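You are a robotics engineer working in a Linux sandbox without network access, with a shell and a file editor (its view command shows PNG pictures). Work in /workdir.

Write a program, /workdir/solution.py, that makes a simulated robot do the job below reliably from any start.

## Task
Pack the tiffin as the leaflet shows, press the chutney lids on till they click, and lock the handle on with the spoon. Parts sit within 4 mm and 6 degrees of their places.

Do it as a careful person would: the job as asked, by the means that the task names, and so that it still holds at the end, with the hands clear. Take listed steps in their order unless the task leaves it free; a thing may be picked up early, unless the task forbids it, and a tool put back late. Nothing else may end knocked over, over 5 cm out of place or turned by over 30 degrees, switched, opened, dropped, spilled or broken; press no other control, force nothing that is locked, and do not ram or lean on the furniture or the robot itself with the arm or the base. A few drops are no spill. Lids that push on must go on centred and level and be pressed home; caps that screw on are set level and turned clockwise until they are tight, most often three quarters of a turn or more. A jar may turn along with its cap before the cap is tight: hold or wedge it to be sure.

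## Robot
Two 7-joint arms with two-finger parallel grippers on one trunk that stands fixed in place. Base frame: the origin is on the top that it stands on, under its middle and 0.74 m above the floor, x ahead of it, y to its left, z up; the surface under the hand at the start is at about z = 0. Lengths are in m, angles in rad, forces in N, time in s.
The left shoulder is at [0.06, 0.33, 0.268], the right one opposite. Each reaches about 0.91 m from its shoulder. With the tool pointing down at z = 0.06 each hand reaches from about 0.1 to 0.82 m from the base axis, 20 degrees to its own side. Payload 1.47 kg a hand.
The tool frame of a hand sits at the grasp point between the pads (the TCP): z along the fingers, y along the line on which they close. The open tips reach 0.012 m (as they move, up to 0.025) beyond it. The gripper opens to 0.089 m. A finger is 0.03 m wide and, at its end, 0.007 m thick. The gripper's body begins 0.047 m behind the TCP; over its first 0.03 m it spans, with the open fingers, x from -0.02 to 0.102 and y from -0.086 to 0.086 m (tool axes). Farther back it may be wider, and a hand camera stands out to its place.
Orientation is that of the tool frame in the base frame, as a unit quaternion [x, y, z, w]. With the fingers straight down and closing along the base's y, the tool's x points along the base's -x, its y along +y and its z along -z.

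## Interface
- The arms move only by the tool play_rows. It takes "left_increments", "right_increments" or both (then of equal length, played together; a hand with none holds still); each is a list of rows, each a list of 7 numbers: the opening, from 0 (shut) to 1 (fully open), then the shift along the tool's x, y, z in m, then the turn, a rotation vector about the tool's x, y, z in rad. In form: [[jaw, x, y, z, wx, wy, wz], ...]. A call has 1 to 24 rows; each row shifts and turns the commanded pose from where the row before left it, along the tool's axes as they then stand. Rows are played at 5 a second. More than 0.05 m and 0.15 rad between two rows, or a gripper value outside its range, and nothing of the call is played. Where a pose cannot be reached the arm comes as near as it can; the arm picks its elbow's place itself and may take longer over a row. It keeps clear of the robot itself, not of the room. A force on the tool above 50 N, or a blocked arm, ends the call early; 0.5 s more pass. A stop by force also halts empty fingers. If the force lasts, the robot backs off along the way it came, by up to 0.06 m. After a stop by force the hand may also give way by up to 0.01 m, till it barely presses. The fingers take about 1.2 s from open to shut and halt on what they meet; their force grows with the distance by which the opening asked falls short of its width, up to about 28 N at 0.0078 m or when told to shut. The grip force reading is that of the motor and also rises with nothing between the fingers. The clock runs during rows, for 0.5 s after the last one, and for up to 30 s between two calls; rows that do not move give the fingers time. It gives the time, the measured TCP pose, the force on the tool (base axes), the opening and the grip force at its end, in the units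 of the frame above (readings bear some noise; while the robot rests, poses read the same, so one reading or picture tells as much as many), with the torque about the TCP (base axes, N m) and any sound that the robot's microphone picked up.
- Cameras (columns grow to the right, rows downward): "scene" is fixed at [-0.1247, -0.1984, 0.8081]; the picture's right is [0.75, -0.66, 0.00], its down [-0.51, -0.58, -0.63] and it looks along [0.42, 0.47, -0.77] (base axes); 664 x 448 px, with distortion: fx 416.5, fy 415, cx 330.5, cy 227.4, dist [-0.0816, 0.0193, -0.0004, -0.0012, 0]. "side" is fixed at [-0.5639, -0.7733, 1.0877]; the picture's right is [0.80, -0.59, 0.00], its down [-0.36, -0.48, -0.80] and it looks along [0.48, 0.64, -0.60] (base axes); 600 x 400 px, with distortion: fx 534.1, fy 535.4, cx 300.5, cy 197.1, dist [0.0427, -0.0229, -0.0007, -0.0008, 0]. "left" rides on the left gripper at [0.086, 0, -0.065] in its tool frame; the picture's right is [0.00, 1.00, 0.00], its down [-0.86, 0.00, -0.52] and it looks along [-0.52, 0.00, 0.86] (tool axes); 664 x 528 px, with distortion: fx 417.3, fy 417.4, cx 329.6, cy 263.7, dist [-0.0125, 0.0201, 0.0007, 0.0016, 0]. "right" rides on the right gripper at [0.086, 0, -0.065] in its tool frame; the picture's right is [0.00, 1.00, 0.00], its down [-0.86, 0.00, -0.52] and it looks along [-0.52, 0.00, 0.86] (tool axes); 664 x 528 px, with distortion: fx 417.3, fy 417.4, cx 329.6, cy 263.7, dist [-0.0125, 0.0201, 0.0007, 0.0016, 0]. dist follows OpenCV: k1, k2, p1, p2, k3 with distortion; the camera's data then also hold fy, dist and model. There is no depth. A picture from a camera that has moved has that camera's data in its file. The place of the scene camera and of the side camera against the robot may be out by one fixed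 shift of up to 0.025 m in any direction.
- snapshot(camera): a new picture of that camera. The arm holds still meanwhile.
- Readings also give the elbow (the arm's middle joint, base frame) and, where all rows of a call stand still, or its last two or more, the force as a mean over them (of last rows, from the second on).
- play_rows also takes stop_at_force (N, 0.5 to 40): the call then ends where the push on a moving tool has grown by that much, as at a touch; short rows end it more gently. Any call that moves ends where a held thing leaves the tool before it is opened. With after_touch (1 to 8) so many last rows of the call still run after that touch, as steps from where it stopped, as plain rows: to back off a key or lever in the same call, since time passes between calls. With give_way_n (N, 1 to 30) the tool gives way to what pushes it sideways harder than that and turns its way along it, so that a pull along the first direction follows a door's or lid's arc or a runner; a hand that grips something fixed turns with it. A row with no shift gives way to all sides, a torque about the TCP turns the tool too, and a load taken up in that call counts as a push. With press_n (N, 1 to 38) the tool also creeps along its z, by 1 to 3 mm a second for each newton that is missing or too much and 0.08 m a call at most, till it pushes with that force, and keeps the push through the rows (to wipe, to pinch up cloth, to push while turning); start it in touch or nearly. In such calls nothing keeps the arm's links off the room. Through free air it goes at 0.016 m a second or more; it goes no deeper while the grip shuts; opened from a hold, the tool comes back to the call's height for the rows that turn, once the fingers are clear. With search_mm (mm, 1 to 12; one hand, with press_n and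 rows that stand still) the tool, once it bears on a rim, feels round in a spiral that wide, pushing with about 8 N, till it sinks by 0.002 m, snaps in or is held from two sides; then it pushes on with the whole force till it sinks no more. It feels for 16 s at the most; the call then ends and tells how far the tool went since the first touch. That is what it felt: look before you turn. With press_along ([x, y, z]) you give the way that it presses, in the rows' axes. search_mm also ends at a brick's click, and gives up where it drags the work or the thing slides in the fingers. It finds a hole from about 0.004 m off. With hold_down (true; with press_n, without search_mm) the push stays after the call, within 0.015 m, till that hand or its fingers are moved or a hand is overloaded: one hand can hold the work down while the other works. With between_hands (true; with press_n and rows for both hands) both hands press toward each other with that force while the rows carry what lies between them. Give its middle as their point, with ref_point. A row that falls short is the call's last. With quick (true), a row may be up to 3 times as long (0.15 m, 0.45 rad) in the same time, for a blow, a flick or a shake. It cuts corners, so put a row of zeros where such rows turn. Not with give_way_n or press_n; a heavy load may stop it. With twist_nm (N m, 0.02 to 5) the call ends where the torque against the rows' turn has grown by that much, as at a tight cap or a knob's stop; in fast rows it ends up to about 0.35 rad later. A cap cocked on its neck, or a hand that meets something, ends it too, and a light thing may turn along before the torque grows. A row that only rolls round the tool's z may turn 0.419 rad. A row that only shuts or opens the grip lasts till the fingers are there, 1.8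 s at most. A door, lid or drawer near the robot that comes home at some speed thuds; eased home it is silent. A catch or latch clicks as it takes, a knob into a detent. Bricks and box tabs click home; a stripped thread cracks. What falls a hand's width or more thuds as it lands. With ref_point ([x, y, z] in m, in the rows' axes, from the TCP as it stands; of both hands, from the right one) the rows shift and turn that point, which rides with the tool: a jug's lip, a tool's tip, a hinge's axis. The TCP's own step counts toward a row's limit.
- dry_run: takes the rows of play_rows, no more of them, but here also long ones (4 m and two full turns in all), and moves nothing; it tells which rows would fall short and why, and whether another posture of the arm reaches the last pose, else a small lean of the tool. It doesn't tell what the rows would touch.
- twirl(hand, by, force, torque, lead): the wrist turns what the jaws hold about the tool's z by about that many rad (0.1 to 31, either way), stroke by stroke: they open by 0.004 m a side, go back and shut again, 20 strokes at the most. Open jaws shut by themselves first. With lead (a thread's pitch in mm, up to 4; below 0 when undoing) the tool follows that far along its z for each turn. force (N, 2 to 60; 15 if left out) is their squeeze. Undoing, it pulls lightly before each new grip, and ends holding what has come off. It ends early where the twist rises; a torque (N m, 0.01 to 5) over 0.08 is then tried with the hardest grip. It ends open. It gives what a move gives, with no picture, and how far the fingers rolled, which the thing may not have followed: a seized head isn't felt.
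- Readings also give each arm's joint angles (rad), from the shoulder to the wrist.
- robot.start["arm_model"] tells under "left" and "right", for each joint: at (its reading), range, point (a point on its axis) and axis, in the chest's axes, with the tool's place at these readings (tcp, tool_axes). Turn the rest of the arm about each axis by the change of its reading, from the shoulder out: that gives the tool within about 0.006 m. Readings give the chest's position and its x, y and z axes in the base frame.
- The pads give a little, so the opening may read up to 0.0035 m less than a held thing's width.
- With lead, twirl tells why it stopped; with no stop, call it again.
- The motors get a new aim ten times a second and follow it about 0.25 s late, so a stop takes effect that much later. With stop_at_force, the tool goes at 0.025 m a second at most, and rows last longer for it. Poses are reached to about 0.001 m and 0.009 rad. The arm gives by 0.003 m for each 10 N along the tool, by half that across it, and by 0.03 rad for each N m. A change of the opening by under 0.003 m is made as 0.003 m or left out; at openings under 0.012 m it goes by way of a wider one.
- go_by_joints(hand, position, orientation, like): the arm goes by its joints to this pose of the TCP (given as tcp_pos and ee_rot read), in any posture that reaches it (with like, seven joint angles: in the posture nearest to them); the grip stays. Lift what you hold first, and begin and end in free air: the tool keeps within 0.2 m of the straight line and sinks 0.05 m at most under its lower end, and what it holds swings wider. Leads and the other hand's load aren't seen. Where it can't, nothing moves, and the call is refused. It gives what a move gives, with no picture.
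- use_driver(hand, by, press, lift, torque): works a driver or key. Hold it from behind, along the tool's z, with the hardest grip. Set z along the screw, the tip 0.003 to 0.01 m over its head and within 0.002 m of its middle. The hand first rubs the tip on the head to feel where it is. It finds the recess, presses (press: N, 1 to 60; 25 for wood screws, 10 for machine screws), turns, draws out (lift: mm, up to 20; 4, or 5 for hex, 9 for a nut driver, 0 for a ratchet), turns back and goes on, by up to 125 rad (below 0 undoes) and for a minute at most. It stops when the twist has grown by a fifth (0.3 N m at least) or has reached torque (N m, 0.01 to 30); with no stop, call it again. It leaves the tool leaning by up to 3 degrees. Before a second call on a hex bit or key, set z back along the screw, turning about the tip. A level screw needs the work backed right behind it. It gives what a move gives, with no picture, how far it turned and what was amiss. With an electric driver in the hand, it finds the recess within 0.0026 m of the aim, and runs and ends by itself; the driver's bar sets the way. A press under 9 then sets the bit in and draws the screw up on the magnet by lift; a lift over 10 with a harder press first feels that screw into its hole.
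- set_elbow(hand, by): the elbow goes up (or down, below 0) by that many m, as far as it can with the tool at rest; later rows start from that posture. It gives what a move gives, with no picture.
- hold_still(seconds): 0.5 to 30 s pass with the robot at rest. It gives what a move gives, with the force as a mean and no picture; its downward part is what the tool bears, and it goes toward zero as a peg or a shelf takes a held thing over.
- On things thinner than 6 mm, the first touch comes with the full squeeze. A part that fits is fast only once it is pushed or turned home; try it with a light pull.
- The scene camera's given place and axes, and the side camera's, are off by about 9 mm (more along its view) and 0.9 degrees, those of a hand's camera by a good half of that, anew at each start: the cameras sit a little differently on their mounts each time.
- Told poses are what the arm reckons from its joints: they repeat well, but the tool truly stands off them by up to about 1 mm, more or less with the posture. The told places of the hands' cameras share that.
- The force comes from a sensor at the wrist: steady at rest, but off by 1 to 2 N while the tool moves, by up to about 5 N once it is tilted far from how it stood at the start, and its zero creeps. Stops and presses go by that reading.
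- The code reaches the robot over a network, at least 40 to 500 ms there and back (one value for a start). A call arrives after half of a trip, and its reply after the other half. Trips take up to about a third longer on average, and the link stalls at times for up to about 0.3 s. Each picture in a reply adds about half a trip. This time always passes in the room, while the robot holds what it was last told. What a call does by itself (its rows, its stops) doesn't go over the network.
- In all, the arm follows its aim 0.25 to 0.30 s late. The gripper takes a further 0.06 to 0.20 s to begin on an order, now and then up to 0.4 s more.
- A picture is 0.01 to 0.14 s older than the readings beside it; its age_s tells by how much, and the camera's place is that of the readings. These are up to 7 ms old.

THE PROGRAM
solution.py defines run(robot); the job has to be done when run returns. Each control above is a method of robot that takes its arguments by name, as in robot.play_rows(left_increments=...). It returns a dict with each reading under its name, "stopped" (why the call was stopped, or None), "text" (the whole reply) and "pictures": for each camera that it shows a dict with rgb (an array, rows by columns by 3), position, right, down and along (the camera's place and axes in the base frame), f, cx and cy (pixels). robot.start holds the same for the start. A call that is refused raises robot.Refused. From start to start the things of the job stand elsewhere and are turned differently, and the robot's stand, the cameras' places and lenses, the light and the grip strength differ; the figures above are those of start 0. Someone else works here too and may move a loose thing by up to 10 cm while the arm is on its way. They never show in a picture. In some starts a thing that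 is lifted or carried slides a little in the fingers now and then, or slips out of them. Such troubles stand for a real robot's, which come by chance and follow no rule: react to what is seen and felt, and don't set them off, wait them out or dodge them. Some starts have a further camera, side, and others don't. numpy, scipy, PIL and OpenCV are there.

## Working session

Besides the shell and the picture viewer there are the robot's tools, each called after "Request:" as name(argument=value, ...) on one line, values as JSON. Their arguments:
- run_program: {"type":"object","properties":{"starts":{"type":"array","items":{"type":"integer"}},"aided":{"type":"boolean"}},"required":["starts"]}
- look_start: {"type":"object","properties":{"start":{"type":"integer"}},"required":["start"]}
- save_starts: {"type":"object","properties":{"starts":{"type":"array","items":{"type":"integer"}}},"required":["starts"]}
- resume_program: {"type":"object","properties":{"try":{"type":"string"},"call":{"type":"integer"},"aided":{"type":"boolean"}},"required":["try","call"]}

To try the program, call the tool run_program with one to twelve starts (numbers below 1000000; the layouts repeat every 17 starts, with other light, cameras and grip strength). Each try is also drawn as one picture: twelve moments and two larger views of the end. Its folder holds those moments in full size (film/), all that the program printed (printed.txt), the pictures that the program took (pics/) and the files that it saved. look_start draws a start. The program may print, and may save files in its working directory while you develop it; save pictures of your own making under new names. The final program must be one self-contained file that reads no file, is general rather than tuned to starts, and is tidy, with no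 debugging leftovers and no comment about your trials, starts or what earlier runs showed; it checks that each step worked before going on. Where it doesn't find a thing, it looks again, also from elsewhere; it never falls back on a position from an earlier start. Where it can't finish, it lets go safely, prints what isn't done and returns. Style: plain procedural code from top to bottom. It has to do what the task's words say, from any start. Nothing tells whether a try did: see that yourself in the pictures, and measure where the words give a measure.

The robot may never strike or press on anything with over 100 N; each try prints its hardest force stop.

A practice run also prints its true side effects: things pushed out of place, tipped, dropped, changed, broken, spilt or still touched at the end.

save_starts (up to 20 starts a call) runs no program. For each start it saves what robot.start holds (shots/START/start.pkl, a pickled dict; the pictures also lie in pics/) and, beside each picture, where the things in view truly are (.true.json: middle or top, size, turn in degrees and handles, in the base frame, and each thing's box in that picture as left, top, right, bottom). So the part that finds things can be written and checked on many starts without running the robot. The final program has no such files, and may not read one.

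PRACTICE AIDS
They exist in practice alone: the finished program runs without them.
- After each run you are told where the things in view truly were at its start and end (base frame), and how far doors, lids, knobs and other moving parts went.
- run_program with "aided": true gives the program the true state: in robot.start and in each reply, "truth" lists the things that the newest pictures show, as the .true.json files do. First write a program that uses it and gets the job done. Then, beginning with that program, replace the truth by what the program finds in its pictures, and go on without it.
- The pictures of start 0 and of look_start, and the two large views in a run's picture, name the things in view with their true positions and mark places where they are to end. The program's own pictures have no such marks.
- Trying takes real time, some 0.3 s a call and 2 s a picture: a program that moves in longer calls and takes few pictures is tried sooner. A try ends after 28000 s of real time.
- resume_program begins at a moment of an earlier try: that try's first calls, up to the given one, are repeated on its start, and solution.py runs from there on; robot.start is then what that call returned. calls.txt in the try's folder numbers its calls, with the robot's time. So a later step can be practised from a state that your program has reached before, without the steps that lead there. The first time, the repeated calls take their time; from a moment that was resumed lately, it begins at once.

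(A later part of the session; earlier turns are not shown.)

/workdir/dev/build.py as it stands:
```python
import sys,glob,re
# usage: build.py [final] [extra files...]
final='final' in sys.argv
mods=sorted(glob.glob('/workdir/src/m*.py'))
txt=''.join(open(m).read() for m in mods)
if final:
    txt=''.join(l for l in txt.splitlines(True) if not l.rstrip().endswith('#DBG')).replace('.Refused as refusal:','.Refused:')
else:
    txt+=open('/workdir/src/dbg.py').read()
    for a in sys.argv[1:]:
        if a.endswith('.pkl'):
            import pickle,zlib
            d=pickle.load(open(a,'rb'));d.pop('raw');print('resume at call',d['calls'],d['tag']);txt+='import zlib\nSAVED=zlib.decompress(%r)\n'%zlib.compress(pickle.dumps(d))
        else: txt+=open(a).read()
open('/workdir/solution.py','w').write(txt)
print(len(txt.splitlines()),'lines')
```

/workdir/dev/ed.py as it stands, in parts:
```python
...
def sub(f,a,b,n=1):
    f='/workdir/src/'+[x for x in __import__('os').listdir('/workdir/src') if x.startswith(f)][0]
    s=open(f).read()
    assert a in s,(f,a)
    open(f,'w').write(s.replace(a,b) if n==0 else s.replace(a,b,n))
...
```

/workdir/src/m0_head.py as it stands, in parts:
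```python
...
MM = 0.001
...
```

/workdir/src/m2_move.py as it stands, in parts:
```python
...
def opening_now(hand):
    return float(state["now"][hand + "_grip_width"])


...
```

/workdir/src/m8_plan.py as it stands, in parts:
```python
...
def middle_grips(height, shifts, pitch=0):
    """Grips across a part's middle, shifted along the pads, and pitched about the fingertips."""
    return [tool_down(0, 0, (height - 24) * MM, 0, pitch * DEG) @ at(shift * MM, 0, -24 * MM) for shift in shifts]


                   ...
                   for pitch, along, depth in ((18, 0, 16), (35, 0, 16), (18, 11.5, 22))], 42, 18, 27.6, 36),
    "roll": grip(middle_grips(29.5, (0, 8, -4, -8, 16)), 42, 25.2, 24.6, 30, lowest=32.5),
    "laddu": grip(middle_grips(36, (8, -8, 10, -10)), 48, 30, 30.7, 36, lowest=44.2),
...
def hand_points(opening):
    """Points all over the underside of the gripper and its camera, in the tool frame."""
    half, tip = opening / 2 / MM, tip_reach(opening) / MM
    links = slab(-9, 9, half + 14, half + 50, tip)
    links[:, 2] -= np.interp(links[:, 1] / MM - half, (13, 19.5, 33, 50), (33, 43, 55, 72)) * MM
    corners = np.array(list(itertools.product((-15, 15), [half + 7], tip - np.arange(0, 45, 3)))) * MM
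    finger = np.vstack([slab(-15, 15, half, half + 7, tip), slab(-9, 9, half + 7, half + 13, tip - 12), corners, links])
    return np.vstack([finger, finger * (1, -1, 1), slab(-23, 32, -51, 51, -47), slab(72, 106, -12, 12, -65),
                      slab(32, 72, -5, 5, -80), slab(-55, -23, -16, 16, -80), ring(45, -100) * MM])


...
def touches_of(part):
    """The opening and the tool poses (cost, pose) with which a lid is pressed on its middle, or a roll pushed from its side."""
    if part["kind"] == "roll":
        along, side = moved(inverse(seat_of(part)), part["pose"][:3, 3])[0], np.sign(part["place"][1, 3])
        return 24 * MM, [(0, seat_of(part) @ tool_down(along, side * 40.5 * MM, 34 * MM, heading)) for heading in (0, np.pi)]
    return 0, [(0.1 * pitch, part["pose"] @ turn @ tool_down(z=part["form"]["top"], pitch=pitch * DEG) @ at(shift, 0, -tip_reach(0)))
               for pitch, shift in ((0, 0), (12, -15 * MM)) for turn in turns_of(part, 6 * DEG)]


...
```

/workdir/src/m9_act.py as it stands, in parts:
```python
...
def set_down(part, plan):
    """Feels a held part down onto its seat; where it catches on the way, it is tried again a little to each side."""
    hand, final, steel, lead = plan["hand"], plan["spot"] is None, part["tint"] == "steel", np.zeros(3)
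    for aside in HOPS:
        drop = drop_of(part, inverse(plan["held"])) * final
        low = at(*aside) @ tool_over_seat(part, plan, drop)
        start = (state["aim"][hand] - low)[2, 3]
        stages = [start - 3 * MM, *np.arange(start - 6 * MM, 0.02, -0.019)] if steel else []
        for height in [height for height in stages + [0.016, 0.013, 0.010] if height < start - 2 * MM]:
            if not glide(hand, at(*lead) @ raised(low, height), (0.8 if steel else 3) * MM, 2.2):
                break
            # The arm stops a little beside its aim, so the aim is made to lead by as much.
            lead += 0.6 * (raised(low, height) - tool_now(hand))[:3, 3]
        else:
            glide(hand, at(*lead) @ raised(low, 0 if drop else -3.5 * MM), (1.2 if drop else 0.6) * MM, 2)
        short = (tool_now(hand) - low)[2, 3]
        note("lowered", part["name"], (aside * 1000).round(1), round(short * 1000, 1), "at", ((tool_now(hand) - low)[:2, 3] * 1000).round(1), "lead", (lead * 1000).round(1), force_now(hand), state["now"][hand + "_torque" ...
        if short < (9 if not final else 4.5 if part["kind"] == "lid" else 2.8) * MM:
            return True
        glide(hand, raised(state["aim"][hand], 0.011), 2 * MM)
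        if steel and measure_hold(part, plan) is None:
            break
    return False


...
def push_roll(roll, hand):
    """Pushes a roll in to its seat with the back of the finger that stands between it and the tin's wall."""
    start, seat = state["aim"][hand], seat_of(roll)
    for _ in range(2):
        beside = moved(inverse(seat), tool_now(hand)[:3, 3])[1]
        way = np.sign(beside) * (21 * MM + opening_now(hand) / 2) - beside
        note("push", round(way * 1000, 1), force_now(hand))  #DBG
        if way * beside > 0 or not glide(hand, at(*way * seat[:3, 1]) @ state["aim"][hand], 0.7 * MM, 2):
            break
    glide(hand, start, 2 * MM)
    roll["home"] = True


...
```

```bash
cd /workdir && cat src/m7_parts.py src/m2_move.py src/dbg.py dev/x.py dev/ed.py dev/lg.sh
```

```text
# ---------------------------------------------------------------- the parts and their places

# In the leaflet's order: name, kind, tint, the part that it goes onto, and its place on that in mm.
LEAFLET = (
    ("carrier", "carrier", "steel", "carrier", (0, 0, 0)),
    ("lower tin", "two-part tin", "steel", "carrier", (0, 0, 4)),
    ("first roll", "roll", "yellow", "lower tin", (0, 19, 6)),
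    ("second roll", "roll", "yellow", "lower tin", (0, -19, 6)),
    ("middle tin", "two-part tin", "steel", "carrier", (0, 0, 48)),
    ("red pot", "pot", "red", "middle tin", (0, 28.5, 6)),
    ("green pot", "pot", "green", "middle tin", (0, -28.5, 6)),
    ("red lid", "lid", "red", "red pot", (0, 0, 21)),
    ("green lid", "lid", "green", "green pot", (0, 0, 21)),
    ("upper tin", "four-part tin", "steel", "carrier", (0, 0, 92)),
    ("first laddu", "laddu", "orange", "upper tin", (22, 22, 6)),
    ("second laddu", "laddu", "orange", "upper tin", (-22, -22, 6)),
    ("third laddu", "laddu", "orange", "upper tin", (-22, 22, 6)),
    ("fourth laddu", "laddu", "orange", "upper tin", (22, -22, 6)),
    ("cover", "cover", "steel", "carrier", (0, 0, 136)),
    ("handle", "handle", "steel", "carrier", (0, 0, 154)),
    ("spoon", "spoon", "steel", "carrier", (15.7, 0, 157.6)),
)
RESTS_AT = {"roll": 4 * MM, "laddu": 4 * MM, "spoon": 16 * MM}
FOOD = ("roll", "laddu")
VESSELS = ("two-part tin", "four-part tin", "cover")
UPRIGHT_TOP = 179 * MM
TOLERANCE = 4 * MM


def posts_of(kind, pose):
    """Upright cylinders (x, y, radius, top) that cover a part."""
    plan = SHAPES[kind]["plan"]
    if kind == "carrier":
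        plan = np.vstack([plan, list(itertools.product((0.063, -0.063), (0.005, -0.005), [0.005], [UPRIGHT_TOP]))])
    return np.insert(moved(pose, plan[:, [0, 1, 3]]), 2, plan[:, 2], axis=1)


def known_parts(ignore=()):
    return [part for name, part in state["parts"].items() if name not in ignore and part["pose"] is not None]


def posts_of_things(ignore):
    return np.vstack([np.zeros((0, 4))] + [posts_of(part["kind"], part["pose"]) for part in known_parts(ignore)])


def part_balls(name, pose):
    """Small balls that cover the underside and the upper edges of a part."""
    points = np.vstack([ring(max(radius * share - 4 * MM, MM), z)[::4 if radius * share > 0.05 else 12] + (x, y, 0)
                        for x, y, radius, top in state["parts"][name]["form"]["plan"]
                        for share, z in [(1, 4 * MM)] + [(0.5, 4 * MM)] * int(radius > 0.03) + [(1, top)] * int(top > 0.04)])
    return np.c_[moved(pose, points), np.full(len(points), 5 * MM)]


def gap_to_part(part, points):
    """How near some points come to a part. Room above it counts threefold."""
    x, y, z = moved(inverse(part["pose"]), points).T
    kind, plan, radius = part["kind"], part["form"]["plan"], np.hypot(x, y)
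    above = 3 * (z - part["form"]["top"])
    if kind in VESSELS:
        gaps = [(abs(radius - 58.5 * MM) - 1.5 * MM, above), (abs(abs(x) - 64 * MM) - 4 * MM, abs(y) - 12 * MM, above)]
        dividers = {"two-part tin": [y], "four-part tin": [x, y], "cover": []}[kind]
        gaps += [(abs(across) - MM, radius - 57 * MM, 3 * (z - 24.5 * MM)) for across in dividers]
    elif kind == "laddu":
        gaps = [(np.hypot(radius, np.maximum(z - 14.5 * MM, 0)) - 16.3 * MM,)]
    elif kind == "roll":
        gaps = [(np.hypot(y, np.maximum(z - 8.5 * MM, 0)) - 14 * MM, abs(x) - 42 * MM)]
    else:
        gaps = [(np.hypot(x - post[0], y - post[1]) - post[2], 3 * (z - post[3])) for post in plan]
    if kind == "carrier":
        gaps.append((abs(abs(x) - 63 * MM) - 1.5 * MM, abs(y) - 9 * MM, z - UPRIGHT_TOP))
    return min(np.max(sides, axis=0).min() for sides in gaps)


def overlaps(kind, pose, others):
    """Whether a part in this pose would share its room with one of the others."""
    mine, low = posts_of(kind, pose), pose[2, 3]
    for other in others:
        posts = posts_of(other["kind"], other["pose"])
        reach = mine[:, None, 2] + posts[:, 2] - np.linalg.norm(mine[:, None, :2] - posts[:, :2], axis=2)
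        if reach.max() > 12 * MM and abs(low - other["pose"][2, 3]) < 0.03:
            return True
    return False


def find_parts(pictures):
    """Gives each missing part the best sighting that is left for it, the plainest first; True once none is missing."""
    parts, room = state["parts"].values(), state["room"]
    looks = [(part["kind"], part["tint"]) for part in parts]
    box = (0.03, room["front"], room["left"] - 1.1, room["left"])
    sightings = [(score, pose, look) for look in dict.fromkeys(looks)
                 for score, pose in detect(*look, pictures, box, RESTS_AT.get(look[0], 0), looks.count(look) + 3)]
    for score, pose, look in sorted(sightings, key=lambda sighting: -sighting[0]):
        wanting = [part for part in parts if part["pose"] is None and (part["kind"], part["tint"]) == look]
        if wanting and score > 0.42 and not overlaps(look[0], pose, known_parts()):
            wanting[0]["pose"] = pose
            note("found", wanting[0]["name"], round(score, 2), pose[:3, 3], round(yaw_of(pose) / DEG, 1), level=2)  #DBG
    return len(known_parts()) == len(parts)


def seat_of(part):
    return state["parts"][part["host"]]["pose"] @ part["place"]


def landing_of(part):
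    """Where a part is let go: on its seat, but a roll further out, which leaves room for a finger by the divider."""
    return seat_of(part) @ at(y=np.sign(part["place"][1, 3]) * 3.2 * MM * (part["kind"] == "roll"))


def offset_of(part):
    """The level way from a packed part to its seat, halfway corrected for its tin's play; for a lid, that of its pot."""
    part = state["parts"][part["host"]] if part["kind"] == "lid" else part
    host = state["parts"][part["host"]]
    return (seat_of(part) - part["pose"] + (seat_of(host) - host["pose"]) / 2)[:2, 3]


def top_vessel():
    """The tin or cover that was last put into the carrier, or else the carrier."""
    return [part for part in state["parts"].values() if part["packed"] and part["kind"] in VESSELS + ("carrier",)][-1]


def open_parts():
    """The packed parts that no tin covers yet."""
    names = list(state["parts"])
    return [state["parts"][name] for name in names[names.index(top_vessel()["name"]) + 1:] if state["parts"][name]["packed"]]


def relocate(part, pose):
    """Notes a part's new pose; what is packed onto it goes along."""
    change, part["pose"] = pose @ inverse(part["pose"]), pose
    for other in state["parts"].values():
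        if other["packed"] and other["host"] == part["name"] and other is not part:
            relocate(other, change @ other["pose"])


# ---------------------------------------------------------------- moving

def call(name, **arguments):
    reply = getattr(state["robot"], name)(**arguments)
    state["now"].update(reply)
    state["heard"] += [line for line in reply["text"].splitlines() if line.startswith("heard")]
    if "left the tool" in (reply["stopped"] or ""):
        state["slipped at"] = tool_now(state["at work"])
    odd_lines(name, reply)  #DBG
    return reply


def joints_now(hand):
    return np.array(state["now"][hand + "_joint angles"], float)


def tool_now(hand):
    now = state["now"]
    return frame(now[hand + "_tcp_pos"], Rotation.from_quat(now[hand + "_ee_rot"]).as_matrix())


def opening_now(hand):
    return float(state["now"][hand + "_grip_width"])


def force_now(hand):
    return np.array(state["now"][hand + "_ft_force"], float)


def shortfall(hand):
    """By how much the tool stands off its aim."""
    return (state["aim"][hand] - tool_now(hand))[:3, 3]


def play(hand, rows, openings=None, **more):
    """Plays rows and keeps count of the commanded pose; False if the call was stopped."""
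    openings = openings or [state["jaw"][hand]] * len(rows)
    increments = [[opening / FULL_OPEN, *row] for opening, row in zip(openings, rows)]
    stopped = call("play_rows", **{hand + "_increments": increments}, **more)["stopped"]
    for row in rows:
        state["aim"][hand] = state["aim"][hand] @ twist(row)
    if stopped:
        state["aim"][hand] = tool_now(hand)
    return not stopped


def set_jaw(hand, opening, beyond=0.0):
    """Sets the opening. Fingers that shut a little beyond it and ease back come to rest more quietly on soft food."""
    if state["jaw"][hand] != opening:
        state["jaw"][hand] = opening
        if not play(hand, STILL, [opening - beyond, opening, opening]):
            call("hold_still", seconds=2)
            play(hand, STILL)


def urge(hand, way, count=1):
    """Moves the aim a short way in so many rows, whatever the tool bears against; False if that is stopped."""
    return play(hand, [[*state["aim"][hand][:3, :3].T @ way / count, 0.0, 0.0, 0.0]] * count)


def glide(hand, goal, step=5 * MM, stop=8.0):
    """Moves the tool straight to a pose in rows of about that step; False if a push of stop newtons ends it early."""
    free = force_now(hand)
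    for _ in range(12):
        start = state["aim"][hand]
        whole = untwist(inverse(start) @ goal)
        count = int(max(np.linalg.norm(whole[:3]) / step, np.linalg.norm(whole[3:]) / 0.04 + 1))
        poses = [start @ twist(whole * share) for share in np.linspace(0, 1, count + 1)[:25]]
        if not play(hand, [untwist(inverse(a) @ b).tolist() for a, b in zip(poses, poses[1:])], stop_at_force=stop):
            note("glide stop", ((tool_now(hand) - goal)[:3, 3] * 1000).round(1), force_now(hand))  #DBG
            if "row's line" in state["now"]["stopped"]:
                gone = moved(inverse(start), tool_now(hand)[:3, 3])
                state["aim"][hand] = start @ twist(whole * (gone @ whole[:3]) / (whole[:3] @ whole[:3]))
            return False
        lag = (tool_now(hand) - poses[-1])[:3, 3]
        if np.linalg.norm(lag) > 1.9 * MM and np.linalg.norm(force_now(hand) - free) < 1.5:
            note("REBASE", (lag * 1000).round(1))  #DBG
            state["aim"][hand] = at(*lag) @ poses[-1]
        elif count <= 24:
            note("glide", (goal[:3, 3] * 1000).round(1), (untwist(inverse(goal) @ tool_now(hand)) * 1000).round(1), force_now(hand), opening_now(hand), level=2)  #DBG
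            return True
    return False


def go_to_posture(hand, joints):
    tool = joint_frames(hand, joints)[7]
    try:
        reply = call("go_by_joints", hand=hand, position=tool[:3, 3].tolist(), like=joints.tolist(),
                     orientation=Rotation.from_matrix(tool[:3, :3]).as_quat().tolist())
    except state["robot"].Refused as refusal:
        note("refused", hand, joints, refusal)  #DBG
        state["refused"].append((hand, joints))
        return False
    note("go", hand, joints.round(2), np.abs(joints_now(hand) - joints).max().round(3), reply["stopped"], level=0 if reply["stopped"] else 2)  #DBG
    state["aim"][hand] = tool_now(hand) if reply["stopped"] else tool
    return not reply["stopped"]


def travel(hand, goal, load=None, laden=None):
    """Takes the arm through free air to a posture. load names a held part; laden are balls that cover it and the hand."""
    tool_balls, around = laden if load else hand_balls(opening_now(hand)), surroundings(hand, (load,))
    for attempt in range(2):
        route = find_route(hand, joints_now(hand), goal, tool_balls, around, load not in (None, "spoon"), attempt > 0)
        note("route", hand, attempt, route and len(route), level=2 if route else 0)  #DBG
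        if route and all(go_to_posture(hand, joints) for joints in route):
            return True
    return False


import pickle,time
np.set_printoptions(precision=4,suppress=True,linewidth=200)
def note(*a,level=1):
    t=state['now'].get('time_s',0) if 'now' in state else 0
    if level<0 or state.get('offline'):print(f'[{t:.0f}]',*a)
    if not state.get('offline'):
        with open('log.txt','a') as f:print(f'[{t:.1f}]',['!','',' '][max(level,0)],*a,file=f)
def keep(raw,reply,hand,tag=''):
    n=state['count']=state.get('count',-1)+1
    state['truth']=reply.get('truth')
    pickle.dump(dict(raw=raw,truth=reply.get('truth'),hand=hand,opening=opening_now(hand),tool=tool_now(hand),aim=state['aim'][hand],joints={h:joints_now(h) for h in HANDS},tag=tag,mount=state['mount'],balance=state['balance'],room=state.get('room'),parts={n:{k:v for k,v in q.items() if k!='form'} for n,q in state.get('parts',{}).items()},calls=state.get('calls'),jaw=state.get('jaw'),parked=state.get('parked'),aims=state['aim']),open(f'p{n:03d}.pkl','wb'))
    note('picture',n,hand,tag,level=2)
KNOWN=('every row','time_s','left_','right_','chest','head pan','left joints allow','right joints allow')
def odd_lines(name,reply):
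    state['calls']=state.get('calls',0)+1
    state['truth']=reply.get('truth') or state.get('truth')
    for o in reply.get('truth') or []:
        if o['name'].startswith(('tiffin carrier','mint','tomato')):
            c=np.array(o['centre']);k=state.setdefault('last',{});d=c-k.setdefault(o['name'],c)
            if np.abs(d).max()>0.0015:
                k[o['name']]=c
                if abs(d[2])<0.002 and c[2]<0.1:note('SHOVED',o['name'],(d*1000).round(),name)
    for l in reply.get('text','').splitlines():
        if l.strip() and not l.startswith(KNOWN) and name!='snapshot':note('said',name,l[:300])
TRUE_NAME={'carrier':'tiffin carrier','two-part tin':'two-part','four-part tin':'four-part','cover':'shallow','handle':'carrying','spoon':'locking','roll':'cheela roll','laddu':'laddu','lid':'chutney pot lid'}
def truth_of(part,pose):
    n=TRUE_NAME.get(part['kind']) or {'red':'tomato','green':'mint'}[part['tint']]
    T=[o for o in state.get('truth') or [] if o['name'].startswith(n)]
    return min(T,key=lambda o:np.linalg.norm(np.array(o['centre'])-moved(pose,(0,0,o['size'][2]/2))),default=None)
def off_truth(part,pose):
    o=truth_of(part,pose)
    if o is None:return None
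    per=part['form']['period']/DEG
    d=(moved(inverse(pose),o['centre'])-(0,0,o['size'][2]/2))*1000
    if abs(d).max()>45 and part['name']=='red lid':return None
    return f"{d.round(1)} y{((o['yaw']-yaw_of(pose)/DEG+per/2)%per-per/2) if per else 0:.1f} t{o['tilt']}/{tilt_of(pose)/DEG:.0f}"
def true_in_carrier(part):
    c=state['parts']['carrier'];o=truth_of(c,c['pose'])
    if o is None:return None
    if part['name']=='red lid' and part['packed']:part=state['parts']['red pot']
    y=yaw_of(c['pose'])/DEG;T=at(*o['centre'][:2],0,(y+(o['yaw']-y+90)%180-90)*DEG);q=part;P=np.eye(4)
    while q is not c:P=q['place']@P;q=state['parts'][q['host']]
    return off_truth(part,T@P)
def restore(robot,f):
    d=pickle.loads(f) if isinstance(f,bytes) else pickle.load(open(f,'rb'))
    state.update({"robot": robot, "now": dict(robot.start), "refused": [], "at work": d['hand'], "measured by": d['hand'], "mount": d['mount'], "balance": d['balance'],"jaw": {h:v*(FULL_OPEN if max(d['jaw'].values())>0.09 else 1) for h,v in d['jaw'].items()}, "heard": [], "chance": np.random.default_rng(0),'aim':d['aims'],'room':d['room'],'parked':d['parked'],'truth':d['truth'],'calls':d['calls'],'parts':{n:dict({'home':q.get('clicked') or q['kind'] not in ('roll','lid') or (q['kind']=='roll' and q['packed']),'lost':False,'presses':0,'misses':0,'play':0.0018},**{k:v for k,v in q.items() if k!='play'},form=SHAPES[q['kind']]) for n,q in d['parts'].items()}})
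    for n,k,t,h,p in LEAFLET:state['parts'][n]['place']=at(*np.multiply(p,MM))
def summary():
    L=open('log.txt').read()
    print({k:L.count(k) for k in ('refused','FAILED','search','leant','left the tool','fall short','thud','SHOVED','lowered',' plan ') if k in L})
    if state.get('truth'):
        print('; '.join(l.split('! ')[1].split(' seen')[0].replace(' tin','').replace('first ','1').replace('second ','2').replace('third ','3').replace('fourth ','4')+l.split('true')[1].replace(' t0/0','').replace('/0','').replace(' y0.0','') for l in L.splitlines() if ' seen ' in l).replace('  ',' ').replace('  ',' '))
if 'run' in globals():
    real_run=run
    def run(robot):
        try:real_run(robot)
        except StopIteration:pass
        summary()
def run(robot):
    restore(robot,SAVED)
    inspect_stack(state['at work'])
    for n in ('first roll','second roll'):print(n,pack(state['parts'][n]))
    summary()

import re
def sub(f,a,b,n=1):
    f='/workdir/src/'+[x for x in __import__('os').listdir('/workdir/src') if x.startswith(f)][0]
    s=open(f).read()
    assert a in s,(f,a)
    open(f,'w').write(s.replace(a,b) if n==0 else s.replace(a,b,n))
def put(text,after=None):
    """replace top-level functions by name in src; new ones go after the previous one"""
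    import glob
    for block in re.split(r'\n\n\n(?=def )',text.strip('\n')):
        name=re.match(r'def (\w+)',block).group(1);done=False
        for target in (name,after):
            for f in glob.glob('/workdir/src/m*.py'):
                s=open(f).read()
                m=re.search(r'^def %s\(.*?(?=\n\n\n|\n?\Z)'%target,s,re.S|re.M)
                if m:
                    open(f,'w').write(s[:m.start()]+(block if target==name else m.group(0)+'\n\n\n'+block)+s[m.end():]);done=True;break
            if done:break
        assert done,name
        after=name
def drop(name):
    import glob
    for f in glob.glob('/workdir/src/m*.py'):
        s=open(f).read()
        m=re.search(r'^def %s\(.*?(\n\n\n|\Z)'%name,s,re.S|re.M)
        if m: open(f,'w').write(s[:m.start()]+s[m.end():]);return
    assert 0,name
#!/bin/bash
# lg.sh run_start t0 t1 [exclude-pattern]
awk -v a=$2 -v b=$3 '{t=substr($1,2)+0; if(t>=a&&t<=b)print}' /workdir/runs/$1/log.txt | grep -v "${4:- go \| picture \|found\| glide \[}" | sed -e 's/the force on the tool changed by as much as was asked; the commanded pose now lies on the row.s line, as far along as the tool got/FORCE/' -e 's/  */ /g' | cut -c1-230
```

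```bash
cd /workdir && cat src/m0_head.py; cat dev/t_lay.py dev/lay.py; ls runs | tail -20
```

```text
"""Packs the cheela tiffin as its leaflet shows and locks the handle on with the spoon.

Poses are 4 x 4 matrices in the base frame. A part's frame sits in the middle of its
underside. The carrier's x axis runs through its two uprights, toward the spoon's bowl.
"""
import itertools

import cv2
import numpy as np
from numpy.linalg import inv as inverse
from scipy import ndimage
from scipy.optimize import least_squares
from scipy.spatial.transform import Rotation

HANDS = ("left", "right")
OTHER = {"left": "right", "right": "left"}
FULL_OPEN = 0.0888
MM = 0.001
DEG = np.pi / 180
STILL = [[0.0] * 6] * 3
state = {}


# ---------------------------------------------------------------- poses

def rot_y(angle):
    c, s = np.cos(angle), np.sin(angle)
    return np.array([[c, 0, s], [0, 1, 0], [-s, 0, c]])


def rot_z(angle):
    c, s = np.cos(angle), np.sin(angle)
    return np.array([[c, -s, 0], [s, c, 0], [0, 0, 1]])


def frame(position, axes):
    result = np.eye(4)
    result[:3, :3], result[:3, 3] = axes, position
    return result


def at(x=0.0, y=0.0, z=0.0, yaw=0.0):
    return frame((x, y, z), rot_z(yaw))


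def twist(six):
    """The pose given by a shift and a rotation vector."""
    return frame(six[:3], Rotation.from_rotvec(six[3:]).as_matrix())


def untwist(pose):
    return np.r_[pose[:3, 3], Rotation.from_matrix(pose[:3, :3]).as_rotvec()]


def moved(pose, points):
    return np.asarray(points) @ pose[:3, :3].T + pose[:3, 3]


def raised(pose, height):
    return at(z=height) @ pose


def yaw_of(pose):
    return np.arctan2(pose[1, 0], pose[0, 0])


def tilt_of(pose):
    return np.arccos(np.clip(pose[2, 2], -1, 1))


def apart(first, second):
    """Level distance between two poses."""
    return np.linalg.norm(first[:2, 3] - second[:2, 3])


def tool_down(x=0.0, y=0.0, z=0.0, heading=0.0, pitch=0.0):
    """A tool pose with the fingers down. The camera looks along heading; pitch swings the fingers that way."""
    return frame((x, y, z), rot_z(heading) @ rot_y(np.pi - pitch))
exec(open('dev/lay.py').read())
import time
state['chance']=np.random.default_rng(0)
for s in map(int,sys.argv[1:]):
    setup(s);t0=time.time()
    for p in state['parts'].values():
        if p['pose'] is None:p['skip']=True
    choose_spoon_side();out=[]
    for part in list(state['parts'].values())[1:]:
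        for k in range(2):
            if part.get('skip'):out.append('?');break
            plan=make_plan(part,seat_of(part));tag=''
            if plan['cost']==np.inf:diag(part);plan=plan_relay(part);tag='R'
            if plan['cost']==np.inf:out.append(part['name']+':INF');break
            h=state['at work']=plan['hand'];tb=np.vstack([hand_balls(GRIPS[part['kind']]['width']),part_balls(part['name'],inverse(plan['tool']))])
            r=find_route(h,plan['over_part'],plan['over_seat'],tb,surroundings(h,(part['name'],),state['parked'][OTHER[h]]),part['kind']!='spoon')
            out.append(f"{tag}{h[0]}{STANCES.index(stance_of(h,plan['over_part'])) or ''}:{plan['cost']:.1f}/{len(r) if r else 'NOROUTE'}")
            if not tag:break
            part['pose']=plan['spot']
        part['pose']=seat_of(part);part['packed']=True
    print(s,round(time.time()-t0),'s',' '.join(out),flush=True)
exec(open('dev/off.py').read())
import json
def layout(s):
    T={}
    for k in (s,s+17,s+34):
        for f in glob.glob(f'shots/{k}/pics/*.true.json'):
            d=json.load(open(f));d=d if isinstance(d,list) else d.get('things',d.get('truth'))
            for o in d:
                if not any(o['name']==q['name'] and np.hypot(o['centre'][0]-q['centre'][0],o['centre'][1]-q['centre'][1])<0.02 for q in T.values()):T[len(T)]=o
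    K={'tiffin carrier':('carrier','steel'),'two-part':('two-part tin','steel'),'four-part':('four-part tin','steel'),'shallow':('cover','steel'),'carrying':('handle','steel'),'locking':('spoon','steel'),'cheela roll':('roll','yellow'),'laddu':('laddu','orange'),'mint':('pot','green'),'tomato':('pot','red'),'chutney pot lid':('lid',None)}
    parts={n:dict(name=n,kind=k,tint=t,form=SHAPES[k],host=h,place=at(*np.array(pl)*MM),pose=None,packed=k=='carrier') for n,k,t,h,pl in LEAFLET}
    for o in T.values():
        k=[v for n,v in K.items() if o['name'].startswith(n)][0]
        w=[p for p in parts.values() if p['pose'] is None and p['kind']==k[0] and k[1] in(None,p['tint'])]
        if w:w[0]['pose']=at(*o['centre'][:2],o['foot_top_z'][0],o['yaw']*DEG)
    return parts
ROOMS=pickle.load(open('dev/rooms.pkl','rb'))
def setup(s):
    state['parts']=layout(s);state['room']=dict(ROOMS[s]);state['room']['clutter']=state['room']['left']
    state['parked']={h:parking_posture(h) for h in HANDS};state['refused']=[];state['at work']='left'
    state['room']['clutter']=(lambda q:(q[:,1]-q[:,2]).min())(posts_of_things(()))-0.13
def why(hand,joints,tool_balls,around):
    links, tool = arm_balls(hand, joints, tool_balls)
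    balls = np.vstack([links[2:], tool]);x, y, z, radius = balls.T
    room, posts = state["room"], around[1]
    G={'front':room["front"] - x,'left':room["left"] - y,'clutter':np.maximum(y - room["clutter"], z - 0.19)}
    for i,(foot, low, high) in enumerate(room["leaflets"]):G[f'leaf{i}']=np.maximum.reduce([low - y, y - high, z - 0.28, 0.875 * (foot - x) + 0.484 * z])
    if len(posts):G['posts']=np.maximum(np.hypot(x - posts[:, :1], y - posts[:, 1:2]) - posts[:, 2:3], z - posts[:, 3:]).min(0)
    o=[((g-radius).min(),k,int((g-radius).argmin())) for k,g in G.items()]+[(.6*gap_between(balls, around[0]),'other',0),(gap_between(balls[1:],TRUNK_BALLS),'trunk',0),(.6*(gap_between(balls[5:], links[:3])+.008),'own',0)]
    return min(o)
def diag(part):
    def ba(hand,wrist,options,tool_balls,ignore):
        r=best_approach(hand,wrist,options,tool_balls,ignore,99)
        if r[0]<np.inf:return f'ok{r[0]:.1f}'
        if min(o[0] for o in options)==np.inf:return 'crowded'
        around = surroundings(hand, ignore, state["parked"][OTHER[hand]]);B=[(-9,'ik',0)]
        for c,t,tools in options:
            if c==np.inf:continue
            for sw in wrist[0]:
                J=[joints_for(hand,T,sw,wrist[1]) for T in tools]
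                if any(j is None for j in J):continue
                B.append(min(why(hand,j,tool_balls,around if i==0 else (around[0],around[1][:0]))+(i,) for i,j in enumerate(J)))
        b=max(B);return 'ik' if b[0]==-9 else f'{b[1]}#{b[2]}@{b[3]}:{b[0]*1000:.0f}'
    st=grips_of(part)
    for tool in st['tools'][:1]:
        picks, places = pick_options(part, tool), place_options(part, tool, seat_of(part), True)
        laden = np.vstack([hand_balls(st["width"]), part_balls(part['name'], inverse(tool))])
        print('     ',part['name'],part['pose'][:2,3].round(2),' | '.join(f"{h[0]}{i} {ba(h,w,picks,hand_balls(st['wide']),())}>{ba(h,w,places,laden,(part['name'],))}" for h in HANDS for i,w in enumerate(STANCES)))
037_start20
038_start20
039_start17
039_start21
039_start22
039_start24
039_start27
039_start31
040_start22
041_start20
042_start35
042_start36
042_start37
042_start40
042_start41
042_start42
042_start43
042_start45
043_start42
044_start42
```

```bash
cd /workdir && dev/lg.sh 044_start42 0 3000 | grep -E "seen|push|lowered|glide stop|SHOVED|grip " | head -70
```

```text
[376.7] grip 0.0252 0.0252 2.0 [ 0. -0.2 0.7]
[397.2] hold first roll 0.67 0.68 off grip [-0.5 0. 0.5 0. -0.3 1. ] slid [ 0.1 0.1 -0.1 -0.1 -3.3 0.7] true [ 1. -0.1 0.6] y-0.4 t0/0 0.0252
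[407.2] hold first roll 0.6 0.75 off grip [-0.5 0. 0.5 0. -0.3 1. ] slid [ 0.6 0.3 0. -0.1 1.9 0.6] true [-0.2 -0.7 0.7] y0.1 t0/0 0.0252
[416.2] glide stop [0.2 0.7 1.7] [ 0. -0.8 1.1]
[416.2] lowered first roll [0. 0.] 3.2 at [0.4 0.5] lead [ 0.2 -0.2 1.5] [ 0. -0.8 1.1] [0.06, 0.04, 0.01]
[421.6] glide stop [0.4 0.4 2.4] [ 0. -0.2 1.1]
[421.6] lowered first roll [0.8 0. ] 3.2 at [0.5 0.2] lead [ 0.1 -0.3 0.8] [ 0. -0.2 1.1] [0.0, 0.03, 0.02]
[427.1] glide stop [0.3 0.2 2.5] [ 0.1 -0.7 0.7]
[427.1] lowered first roll [-0.6 0.5] 3.0 at [0.4 0.2] lead [0.1 0. 0.5] [ 0.1 -0.7 0.7] [0.03, 0.06, 0.0]
[432.6] glide stop [-0.1 0.8 2.6] [ 0. -1.1 0.8]
[432.6] lowered first roll [ 0.2 -0.8] 2.9 at [0.1 0.8] lead [0.2 0.1 0.3] [ 0. -1.1 0.8] [0.09, 0.05, 0.01]
[437.9] glide stop [0.2 0.3 3.2] [ 0.1 -0.4 0.9]
[437.9] lowered first roll [0.2 0.8] 3.1 at [0.3 0.3] lead [ 0. 0. -0.1] [ 0.1 -0.4 0.9] [0.04, 0.04, -0.01]
[443.4] glide stop [0.1 0.6 3.2] [-0.2 -0.9 1. ]
[443.4] lowered first roll [-0.6 -0.5] 3.3 at [-0. 0.4] lead [-0.1 -0.3 0.1] [-0.2 -0.9 1. ] [0.03, 0.02, 0.0]
[448.7] glide stop [0.1 0.8 2.9] [ 0.2 -0.4 0.9]
[448.7] lowered first roll [1.5 0. ] 3.1 at [0. 0.5] lead [-0.1 -0.3 0.2] [ 0.2 -0.4 0.9] [0.01, 0.06, 0.01]
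[454.1] glide stop [-0.3 0.8 3.5] [-0.2 -0.9 1.5]
[454.1] lowered first roll [0.3 1.5] 3.3 at [-0.3 0.3] lead [ 0. -0.5 -0.2] [-0.2 -0.9 1.5] [0.04, 0.01, -0.01]
[459.3] glide stop [-0.1 0.3 3.2] [-0.2 -0.8 0.9]
[459.3] lowered first roll [-1.4 0.5] 3.2 at [ 0.1 -0. ] lead [ 0.2 -0.3 -0. ] [-0.2 -0.8 0.9] [0.05, 0.02, 0.0]
[464.6] glide stop [0.3 0.5 2.9] [ 0.3 -0.1 1.1]
[464.6] lowered first roll [-0.8 -1.3] 3.0 at [-0. 0.3] lead [-0.3 -0.2 0.1] [ 0.3 -0.1 1.1] [0.04, 0.05, 0.0]
[469.9] glide stop [-0.5 0.1 3.1] [-0.3 -0.5 1. ]
[469.9] lowered first roll [ 1.1 -1. ] 3.1 at [-0.5 0. ] lead [ 0. -0. 0.] [-0.3 -0.5 1. ] [0.01, -0.01, 0.01]
[475.1] glide stop [-0.3 -0.2 3.4] [-0.1 -0.1 0.7]
[475.1] lowered first roll [1.1 1. ] 3.1 at [ 0.3 -0.2] lead [ 0.5 0. -0.3] [-0.1 -0.1 0.7] [0.01, -0.01, 0.0]
[480.3] glide stop [-0.2 -0.2 3.4] [ 0.4 -0.4 0.7]
[480.3] lowered first roll [-0.7 1.3] 3.2 at [ 0.1 -0.1] lead [ 0.2 0.1 -0.2] [ 0.4 -0.4 0.7] [0.03, 0.09, 0.0]
[485.6] glide stop [-0. 0.2 3.1] [ 0.2 -0.4 0.8]
[485.6] lowered first roll [-1.4 -0.5] 3.2 at [0. 0.3] lead [0.1 0.1 0.1] [ 0.2 -0.4 0.8] [0.01, 0.06, 0.01]
[491.0] glide stop [-0.5 0.2 3.4] [ 0.5 -0.3 0.7]
[491.0] lowered first roll [ 0.3 -1.5] 3.4 at [-0.9 0.5] lead [-0.4 0.3 -0. ] [ 0.5 -0.3 0.7] [0.04, 0.1, 0.01]
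[496.1] glide stop [-0.5 0.3 2.9] [ 0.5 -0.4 0.9]
[496.1] lowered first roll [2.2 0. ] 3.3 at [-0.7 0.4] lead [-0.2 0.1 0.4] [ 0.5 -0.4 0.9] [0.03, 0.1, -0.01]
[501.3] glide stop [-0.3 -0. 3. ] [ 0.2 -0.7 0.6]
[501.3] lowered first roll [0.4 2.2] 3.1 at [ 0. -0.2] lead [ 0.4 -0.1 0.1] [ 0.2 -0.7 0.6] [0.09, 0.06, -0.01]
[506.6] glide stop [-0.6 -0.3 3.2] [0.3 0.1 1. ]
[506.6] lowered first roll [-2.1 0.8] 3.3 at [-0.1 -0.5] lead [ 0.5 -0.2 0.1] [0.3 0.1 1. ] [0.04, 0.07, -0.01]
[511.9] glide stop [-0.5 0.9 3.2] [ 0.2 -0.3 1. ]
[511.9] lowered first roll [-1.1 -1.9] 3.3 at [0.1 0.7] lead [ 0.6 -0.2 0.1] [ 0.2 -0.3 1. ] [0.07, 0.07, -0.01]
[517.1] glide stop [-0.8 0.3 3.3] [ 0.6 -0.4 0.4]
[517.1] lowered first roll [ 1.7 -1.4] 3.3 at [-0.1 0.3] lead [0.7 0. 0. ] [ 0.6 -0.4 0.4] [0.05, 0.1, 0.0]
[522.3] glide stop [-0.3 0.3 3.5] [ 0.4 -0.5 0.7]
[522.3] lowered first roll [1.7 1.4] 3.4 at [0.4 0.4] lead [ 0.7 0. -0.2] [ 0.4 -0.5 0.7] [0.04, 0.1, -0.01]
[527.6] glide stop [-0.2 0.2 3. ] [ 0.6 -0.4 0.8]
[527.6] lowered first roll [-1.1 1.9] 3.2 at [0.4 0.3] lead [0.6 0.1 0.2] [ 0.6 -0.4 0.8] [0.02, 0.11, 0.0]
[533.0] glide stop [-0.7 -0.2 3. ] [ 0.9 -0.8 0.9]
[533.0] lowered first roll [-2.1 -0.8] 3.3 at [-0.1 -0.1] lead [0.6 0.1 0.3] [ 0.9 -0.8 0.9] [0.08, 0.17, 0.0]
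[536.3] glide stop [-1.2 0.1 -0.4] [ 0.4 -0.3 0.5]
[536.3] lowered first roll [ 0.4 -2.2] 9.9 at [-0.7 0.2] lead [0.6 0.1 0.3] [ 0.4 -0.3 0.5] [0.09, 0.05, -0.01]
[548.4] hold first roll 0.66 0.72 off grip [-0.5 0. 0.5 0. -0.3 1. ] slid [ 0.4 0.1 -0. -0. 1.2 2.2] true [ 0.2 -0.5 0.9] y0.1 t0/0 0.0252
[558.4] hold first roll 0.51 0.77 off grip [-0.5 0. 0.5 0. -0.3 1. ] slid [ 0.7 0.3 0.2 -0.1 5.2 0.8] true [ 0.6 -0.4 0.6] y-0.4 t0/0 0.0252
[566.9] glide stop [-0.2 -0.5 2.6] [ 0.2 -0.4 0.2]
[566.9] lowered first roll [0. 0.] 3.3 at [ 0.4 -0.4] lead [0.6 0.1 0.7] [ 0.2 -0.4 0.2] [0.1, 0.04, 0.01]
[572.3] glide stop [-0.8 -0. 3.1] [ 0.2 -0.5 0.9]
[572.3] lowered first roll [0.8 0. ] 3.2 at [-0.3 -0. ] lead [0.4 0. 0.1] [ 0.2 -0.5 0.9] [0.03, 0.05, 0.01]
[577.7] glide stop [0.1 0.1 2.9] [ 0.2 -0.8 0.7]
[577.7] lowered first roll [-0.6 0.5] 3.1 at [0.4 0.2] lead [0.3 0.1 0.2] [ 0.2 -0.8 0.7] [0.05, 0.08, 0.0]
[582.9] glide stop [ 0.1 -0.1 3.3] [ 0.2 -0.2 0. ]
[582.9] lowered first roll [ 0.2 -0.8] 3.5 at [0.3 0. ] lead [0.2 0.1 0.2] [ 0.2 -0.2 0. ] [0.07, 0.05, -0.01]
[588.1] glide stop [ 0.5 -0.4 3.2] [ 0.5 -0.6 0.5]
[588.1] lowered first roll [0.2 0.8] 3.3 at [ 0.5 -0.1] lead [0. 0.3 0. ] [ 0.5 -0.6 0.5] [0.07, 0.1, -0.01]
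[593.3] glide stop [ 0.6 -0.1 3.2] [ 0.1 -0.4 0.5]
[593.3] lowered first roll [-0.6 -0.5] 3.2 at [0.5 0.2] lead [-0.1 0.4 -0. ] [ 0.1 -0.4 0.5] [0.04, 0.05, -0.01]
[598.6] glide stop [-0. -0.5 3.1] [ 0.5 -0.1 0.6]
[598.6] lowered first roll [1.5 0. ] 3.1 at [-0.4 -0. ] lead [-0.4 0.4 -0. ] [ 0.5 -0.1 0.6] [0.03, 0.07, 0.0]
[604.0] glide stop [0.2 0.1 3.1] [ 0.1 -0.4 0.6]
[604.0] lowered first roll [0.3 1.5] 3.2 at [-0.1 0.3] lead [-0.3 0.2 0.1] [ 0.1 -0.4 0.6] [0.04, 0.03, 0.01]
[609.3] glide stop [ 0. -0.2 3.1] [ 0.4 -0.4 0.6]
```

```bash
cd /workdir && for d in runs/042_* runs/039_*; do echo $d $(grep "roll.* seen" $d/log.txt | sed -e 's/.*! //' -e 's/  */ /g' | tr '\n' ';'); done | cut -c1-420
```

```text
runs/042_start35 first roll r seen [200.8 -80. -6.2] true [147.7 -52.9 -6. ] y59.0 t0/0;first roll r seen [-1.3 0.1 -0. ] true [-1.3 0.4 0. ] y0.0 t0/0;second roll l seen [ 0.6 -1.6 -0. ] true [ 1.2 -1.4 0. ] y0.0 t0/0;
runs/042_start36 first roll r seen [ -43.2 -171.3 -6.2] true [ -42.4 -171.4 -6. ] y-27.0 t0/0;first roll r seen [ 1.2 -0.6 -0. ] true [-0.1 -0.2 0. ] y0.0 t0/0;second roll r seen [ 0.1 -0.6 -0. ] true [-0.4 -0.7 0. ] y1.0 t0/0;
runs/042_start37 first roll l seen [-0.7 0.4 -0. ] true [-1.3 0.1 0. ] y0.0 t0/0;second roll l seen [-2.3 1.4 -0.3] true [-1.6 1. 0. ] y0.0 t0/0;
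runs/042_start40 first roll l seen [ 0.1 0.1 -0. ] true [1.3 1. 0. ] y0.0 t0/0;second roll l seen [ 1. 0.6 -0. ] true [1.7 1. 0. ] y0.0 t0/0;
runs/042_start41 first roll r seen [169.8 -59.3 -5.5] true [170.5 -58.1 -6. ] y86.0 t0/0;first roll r seen [ 0.9 -0.3 -0. ] true [1.3 0.1 0. ] y0.0 t0/0;second roll l seen [ 0.8 -1.2 -0. ] true [ 0.7 -1. 0. ] y1.0 t0/0;
runs/042_start42 first roll r seen [ 0.9 -0.3 -0. ] true [ 1.4 -0.9 0. ] y0.0 t0/0;second roll r seen [ 0.4 1.2 -0. ] true [ 0.7 -2. 0. ] y0.0 t0/0;
runs/042_start43 first roll l seen [-1.5 -0.4 -0. ] true [-2. 0.1 0. ] y0.0 t0/0;second roll l seen [-0.5 0.5 -0. ] true [-0.9 1. 0. ] y-0.0 t0/0;
runs/042_start45 first roll r seen [-0. 0.2 -0. ] true [ 0.1 -1. 0. ] y-1.0 t0/0;second roll r seen [-0.4 0.6 -0. ] true [-1. -0.1 0. ] y-1.0 t0/0;
runs/039_start17 first roll l seen [-0.7 0.4 0. ] true [-1. -1. 0.] y0.0 t0/0;second roll l seen [ 0.6 0.5 -0. ] true [ 0. -1. 0.] y1.0 t0/0;
runs/039_start21 first roll r seen [-0.9 -0.1 -0. ] true [-1. -1.6 0. ] y0.0 t0/0;second roll r seen [5.8 4.3 0. ] true [5.3 2.8 1. ] y0.0 t29/0;
runs/039_start22 first roll r seen [-0.5 5.9 0. ] true [-0.9 6.3 1. ] y1.0 t31/0;second roll r seen [-1.8 1.4 -0. ] true [-2.2 1.1 0. ] y0.0 t0/0;
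runs/039_start24 first roll r seen [172.9 -47.5 -6.2] true [172.6 -50. -6. ] y88.0 t0/0;first roll r seen [171.1 -60.3 -6. ] true [171.5 -63.1 -6. ] y84.0 t0/0;first roll r seen [-0.2 -1.3 -0. ] true [-0.2 -2. 0. ] y-1.0 t0/0;
runs/039_start27 first roll l seen [ 0.9 1.4 -0. ] true [1.2 1.4 0. ] y-1.0 t0/0;second roll l seen [ 1.7 -1.4 -0. ] true [ 1.8 -0.9 0. ] y0.0 t0/0;
runs/039_start31 first roll r seen [-0.5 -0.6 -0. ] true [-0.7 -0. 0. ] y0.0 t0/0;second roll r seen [-2. 0.2 -0. ] true [-2.4 0.9 0. ] y0.0 t0/0;
```

```bash
cd /workdir && dev/lg.sh 044_start42 0 9000 | grep -vE "lowered|hold |route|track" | grep -B6 -A8 -E "push|seen" | grep -v "glide stop \[[- ]*0\.[0-9]* [- ]*0\.[0-9]* [23]\." | tail -60
```

```text
[2009.7] plan first roll 4.2 right [ 0.7757 -0.4461 -0. 2.4918 -0. 1.0959 -2.403 ] [ 1.1116 0.1081 -0. 1.9337 0. 1.0999 1.1635] False
[2036.2] pick miss [0. 0. 0.3]
[2039.8] grip 0.0236 0.024 2.8 [0.5 0.6 0.9]
[2079.2] said play_rows stopped in row 8 (right hand): FORCE
[2084.5] said play_rows stopped in row 8 (right hand): FORCE
[2089.7] said play_rows stopped in row 8 (right hand): FORCE
--
[2225.8] REBASE [-0.2 -0.1 -2.5]
[2237.0] said play_rows stopped in row 8 (right hand): FORCE
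[2242.2] said play_rows stopped in row 8 (right hand): FORCE
[2249.6] SHOVED tiffin carrier [ 0. -2. 0.] play_rows
[2263.1] ! first roll r seen [1.6 2.8] true [1.9 2.1 0. ] y0.0 t0/0
[2263.1] plan first roll 0.9 right [ 1.135 0.2164 -0. 1.7983 0. 1.1269 1.1925] None False
[2284.9] push -7.7 [0.3 0.9 0.4]
[2288.0] push -0.1 [0.5 1.1 0.8]
[2309.9] ! first roll r seen [ 1.7 -5.4] true [ 1.3 -4.9 0. ] y0.0 t0/0
[2309.9] plan second roll 4.3 right [ 0.8768 -0.2694 -0. 2.3429 0. 1.0681 0.9091] [ 1.0556 -0.0205 0. 2.0869 -0. 1.0752 1.1125] False
[2332.7] pick miss [-0. -0.3 -0.3]
[2336.2] grip 0.0252 0.0256 1.7 [0.5 0.8 0.6]
[2344.7] REBASE [ 0.1 -0.1 -2. ]
[2372.2] said play_rows stopped in row 7 (right hand): FORCE
[2377.6] said play_rows stopped in row 8 (right hand): FORCE
--
[2645.1] glide stop [ 0.2 -1. 2.9] [0.2 0.3 0.8]
[2650.2] said play_rows stopped in row 7 (right hand): FORCE
[2661.5] ! FAILED second roll [ 0.5 35.1 0.8] y0.0 t0/0
[2690.5] REBASE [-0.1 -0.2 2.4]
[2719.0] ! search second roll 0 0.85 [ 0.2997 -0.034 0.0032] [0.7 0. 0.8] y0.3 t0/0
[2719.0] ! second roll r seen [ 26. -108.] true [ 2.2 34.1 0. ] y0.0 t0/0
[2719.0] plan second roll 4.1 right [ 0.8735 -0.2708 -0. 2.3442 -0. 1.0682 0.914 ] [ 1.0544 -0.0185 0. 2.0847 -0. 1.0754 1.1076] False
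[2741.6] pick miss [0.2 0.1 0.6]
[2745.1] grip 0.0244 0.0252 2.2 [0.4 0.6 0.8]
[2779.5] said play_rows stopped in row 8 (right hand): FORCE
[2779.5] glide stop [-0.4 0.1 1.8] [0.2 0.2 1.2]
[2785.0] said play_rows stopped in row 9 (right hand): FORCE
[2790.3] said play_rows stopped in row 7 (right hand): FORCE
--
[3051.1] said play_rows stopped in row 7 (right hand): FORCE
[3051.1] glide stop [-1. -0.3 3.5] [0.8 1.2 1. ]
[3056.3] said play_rows stopped in row 7 (right hand): FORCE
[3067.7] ! FAILED second roll [ 0.2 35.8 0.7] y0.3 t0/0
[3127.0] ! search second roll 0 0.85 [ 0.3004 -0.0337 0.0034] [ 0.4 -0.7 0.6] y0.1 t0/0
[3127.0] ! second roll r seen [ 24.7 -108.1] true [ 1.2 35.1 0. ] y1.0 t0/0
[3127.0] plan second roll 4.1 right [ 0.8724 -0.2688 -0. 2.3424 -0. 1.068 0.9261] [ 1.0537 -0.0157 0. 2.0815 -0. 1.0758 1.095 ] False
[3149.9] pick miss [0.2 0.2 0.3]
[3153.4] grip 0.0236 0.0248 3.1 [0.3 0.9 0.9]
[3188.1] said play_rows stopped in row 8 (right hand): FORCE
[3188.1] glide stop [-0.1 0.7 1.9] [0.2 0.9 0.6]
[3209.8] ! second roll r seen [ 0.2 -4.8] true [ 0.2 -4. 0. ] y1.0 t0/0
[3209.8] plan second roll 0.7 right [ 1.034 -0.1283 0. 2.2089 -0. 1.061 1.0824] None False
[3232.6] said play_rows stopped in row 10 (right hand): FORCE
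[3252.7] ! second roll r seen [ 0.2 -4.6] true [ 0.2 -4. 0. ] y1.0 t0/0
[3252.7] plan second roll 0.7 right [ 1.034 -0.1274 0. 2.208 -0. 1.061 1.0829] None False
[3274.5] said play_rows stopped in row 11 (right hand): FORCE
[3274.5] glide stop [ 0.2 -0.4 0.9] [0.2 0.8 1. ]
[3294.9] ! second roll r seen [ 0.2 -3.2] true [ 1.1 -2. 0. ] y1.0 t0/0
[3294.9] plan second roll 0.7 right [ 1.0343 -0.1272 0. 2.2078 -0. 1.061 1.0825] None False
[3315.7] push 7.7 [0.4 0.8 0.8]
[3318.6] push -0.4 [0.6 0.6 1. ]
[3340.2] ! second roll r seen [0.2 5.7] true [0.7 6. 0. ] y-0.0 t0/0
```

```bash
cd /workdir && grep -n "half + 13" src_bak*/m8_plan.py | cut -c1-200; cat > /tmp/e.py <<'EOF'
exec(open('dev/ed.py').read())
sub('m8','''middle_grips(29.5, (0, 8, -4, -8, 16)), 42, 25.2, 24.6, 30, lowest=32.5)''','''middle_grips(30.5, (0, 8, -4, -8, 16)), 42, 25.2, 24.6, 30, lowest=36.7)''')
sub('m8','tip - 12)','tip - 8)')
sub('m8','side * 40.5 * MM','side * 45 * MM')
sub('m9','(21 * MM + opening_now(hand) / 2)','(26.8 * MM + opening_now(hand) / 2)')
sub('m9','''(9 if not final else 4.5 if part["kind"] == "lid" else 2.8)''','''(9 if not final else 2.8 if steel else 4.5)''')
EOF
python3 /tmp/e.py; python3 dev/build.py runs/042_start42/p036.pkl dev/x.py; sed -i 's/plan=make_plan(part,seat_of(part))/plan=make_plan(part,landing_of(part))/' dev/t_lay.py; sed -i 's/place_options(part, tool, seat_of(part), True)/place_options(part, tool, landing_of(part), True)/' dev/lay.py; nproc
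```

```text
src_bak1/m8_plan.py:52:    finger = np.vstack([slab(-15, 15, half, half + 7, tip), slab(-9, 9, half + 7, half + 13, tip - 10), corners, links])
src_bak2/m8_plan.py:59:    finger = np.vstack([slab(-15, 15, half, half + 7, tip), slab(-9, 9, half + 7, half + 13, tip - 10), corners, links])
src_bak3/m8_plan.py:65:    finger = np.vstack([slab(-15, 15, half, half + 7, tip), slab(-9, 9, half + 7, half + 13, tip - 10), corners, links])
src_bak4/m8_plan.py:66:    finger = np.vstack([slab(-15, 15, half, half + 7, tip), slab(-9, 9, half + 7, half + 13, tip - 10), corners, links])
resume at call 150 inspect
1906 lines
2
```

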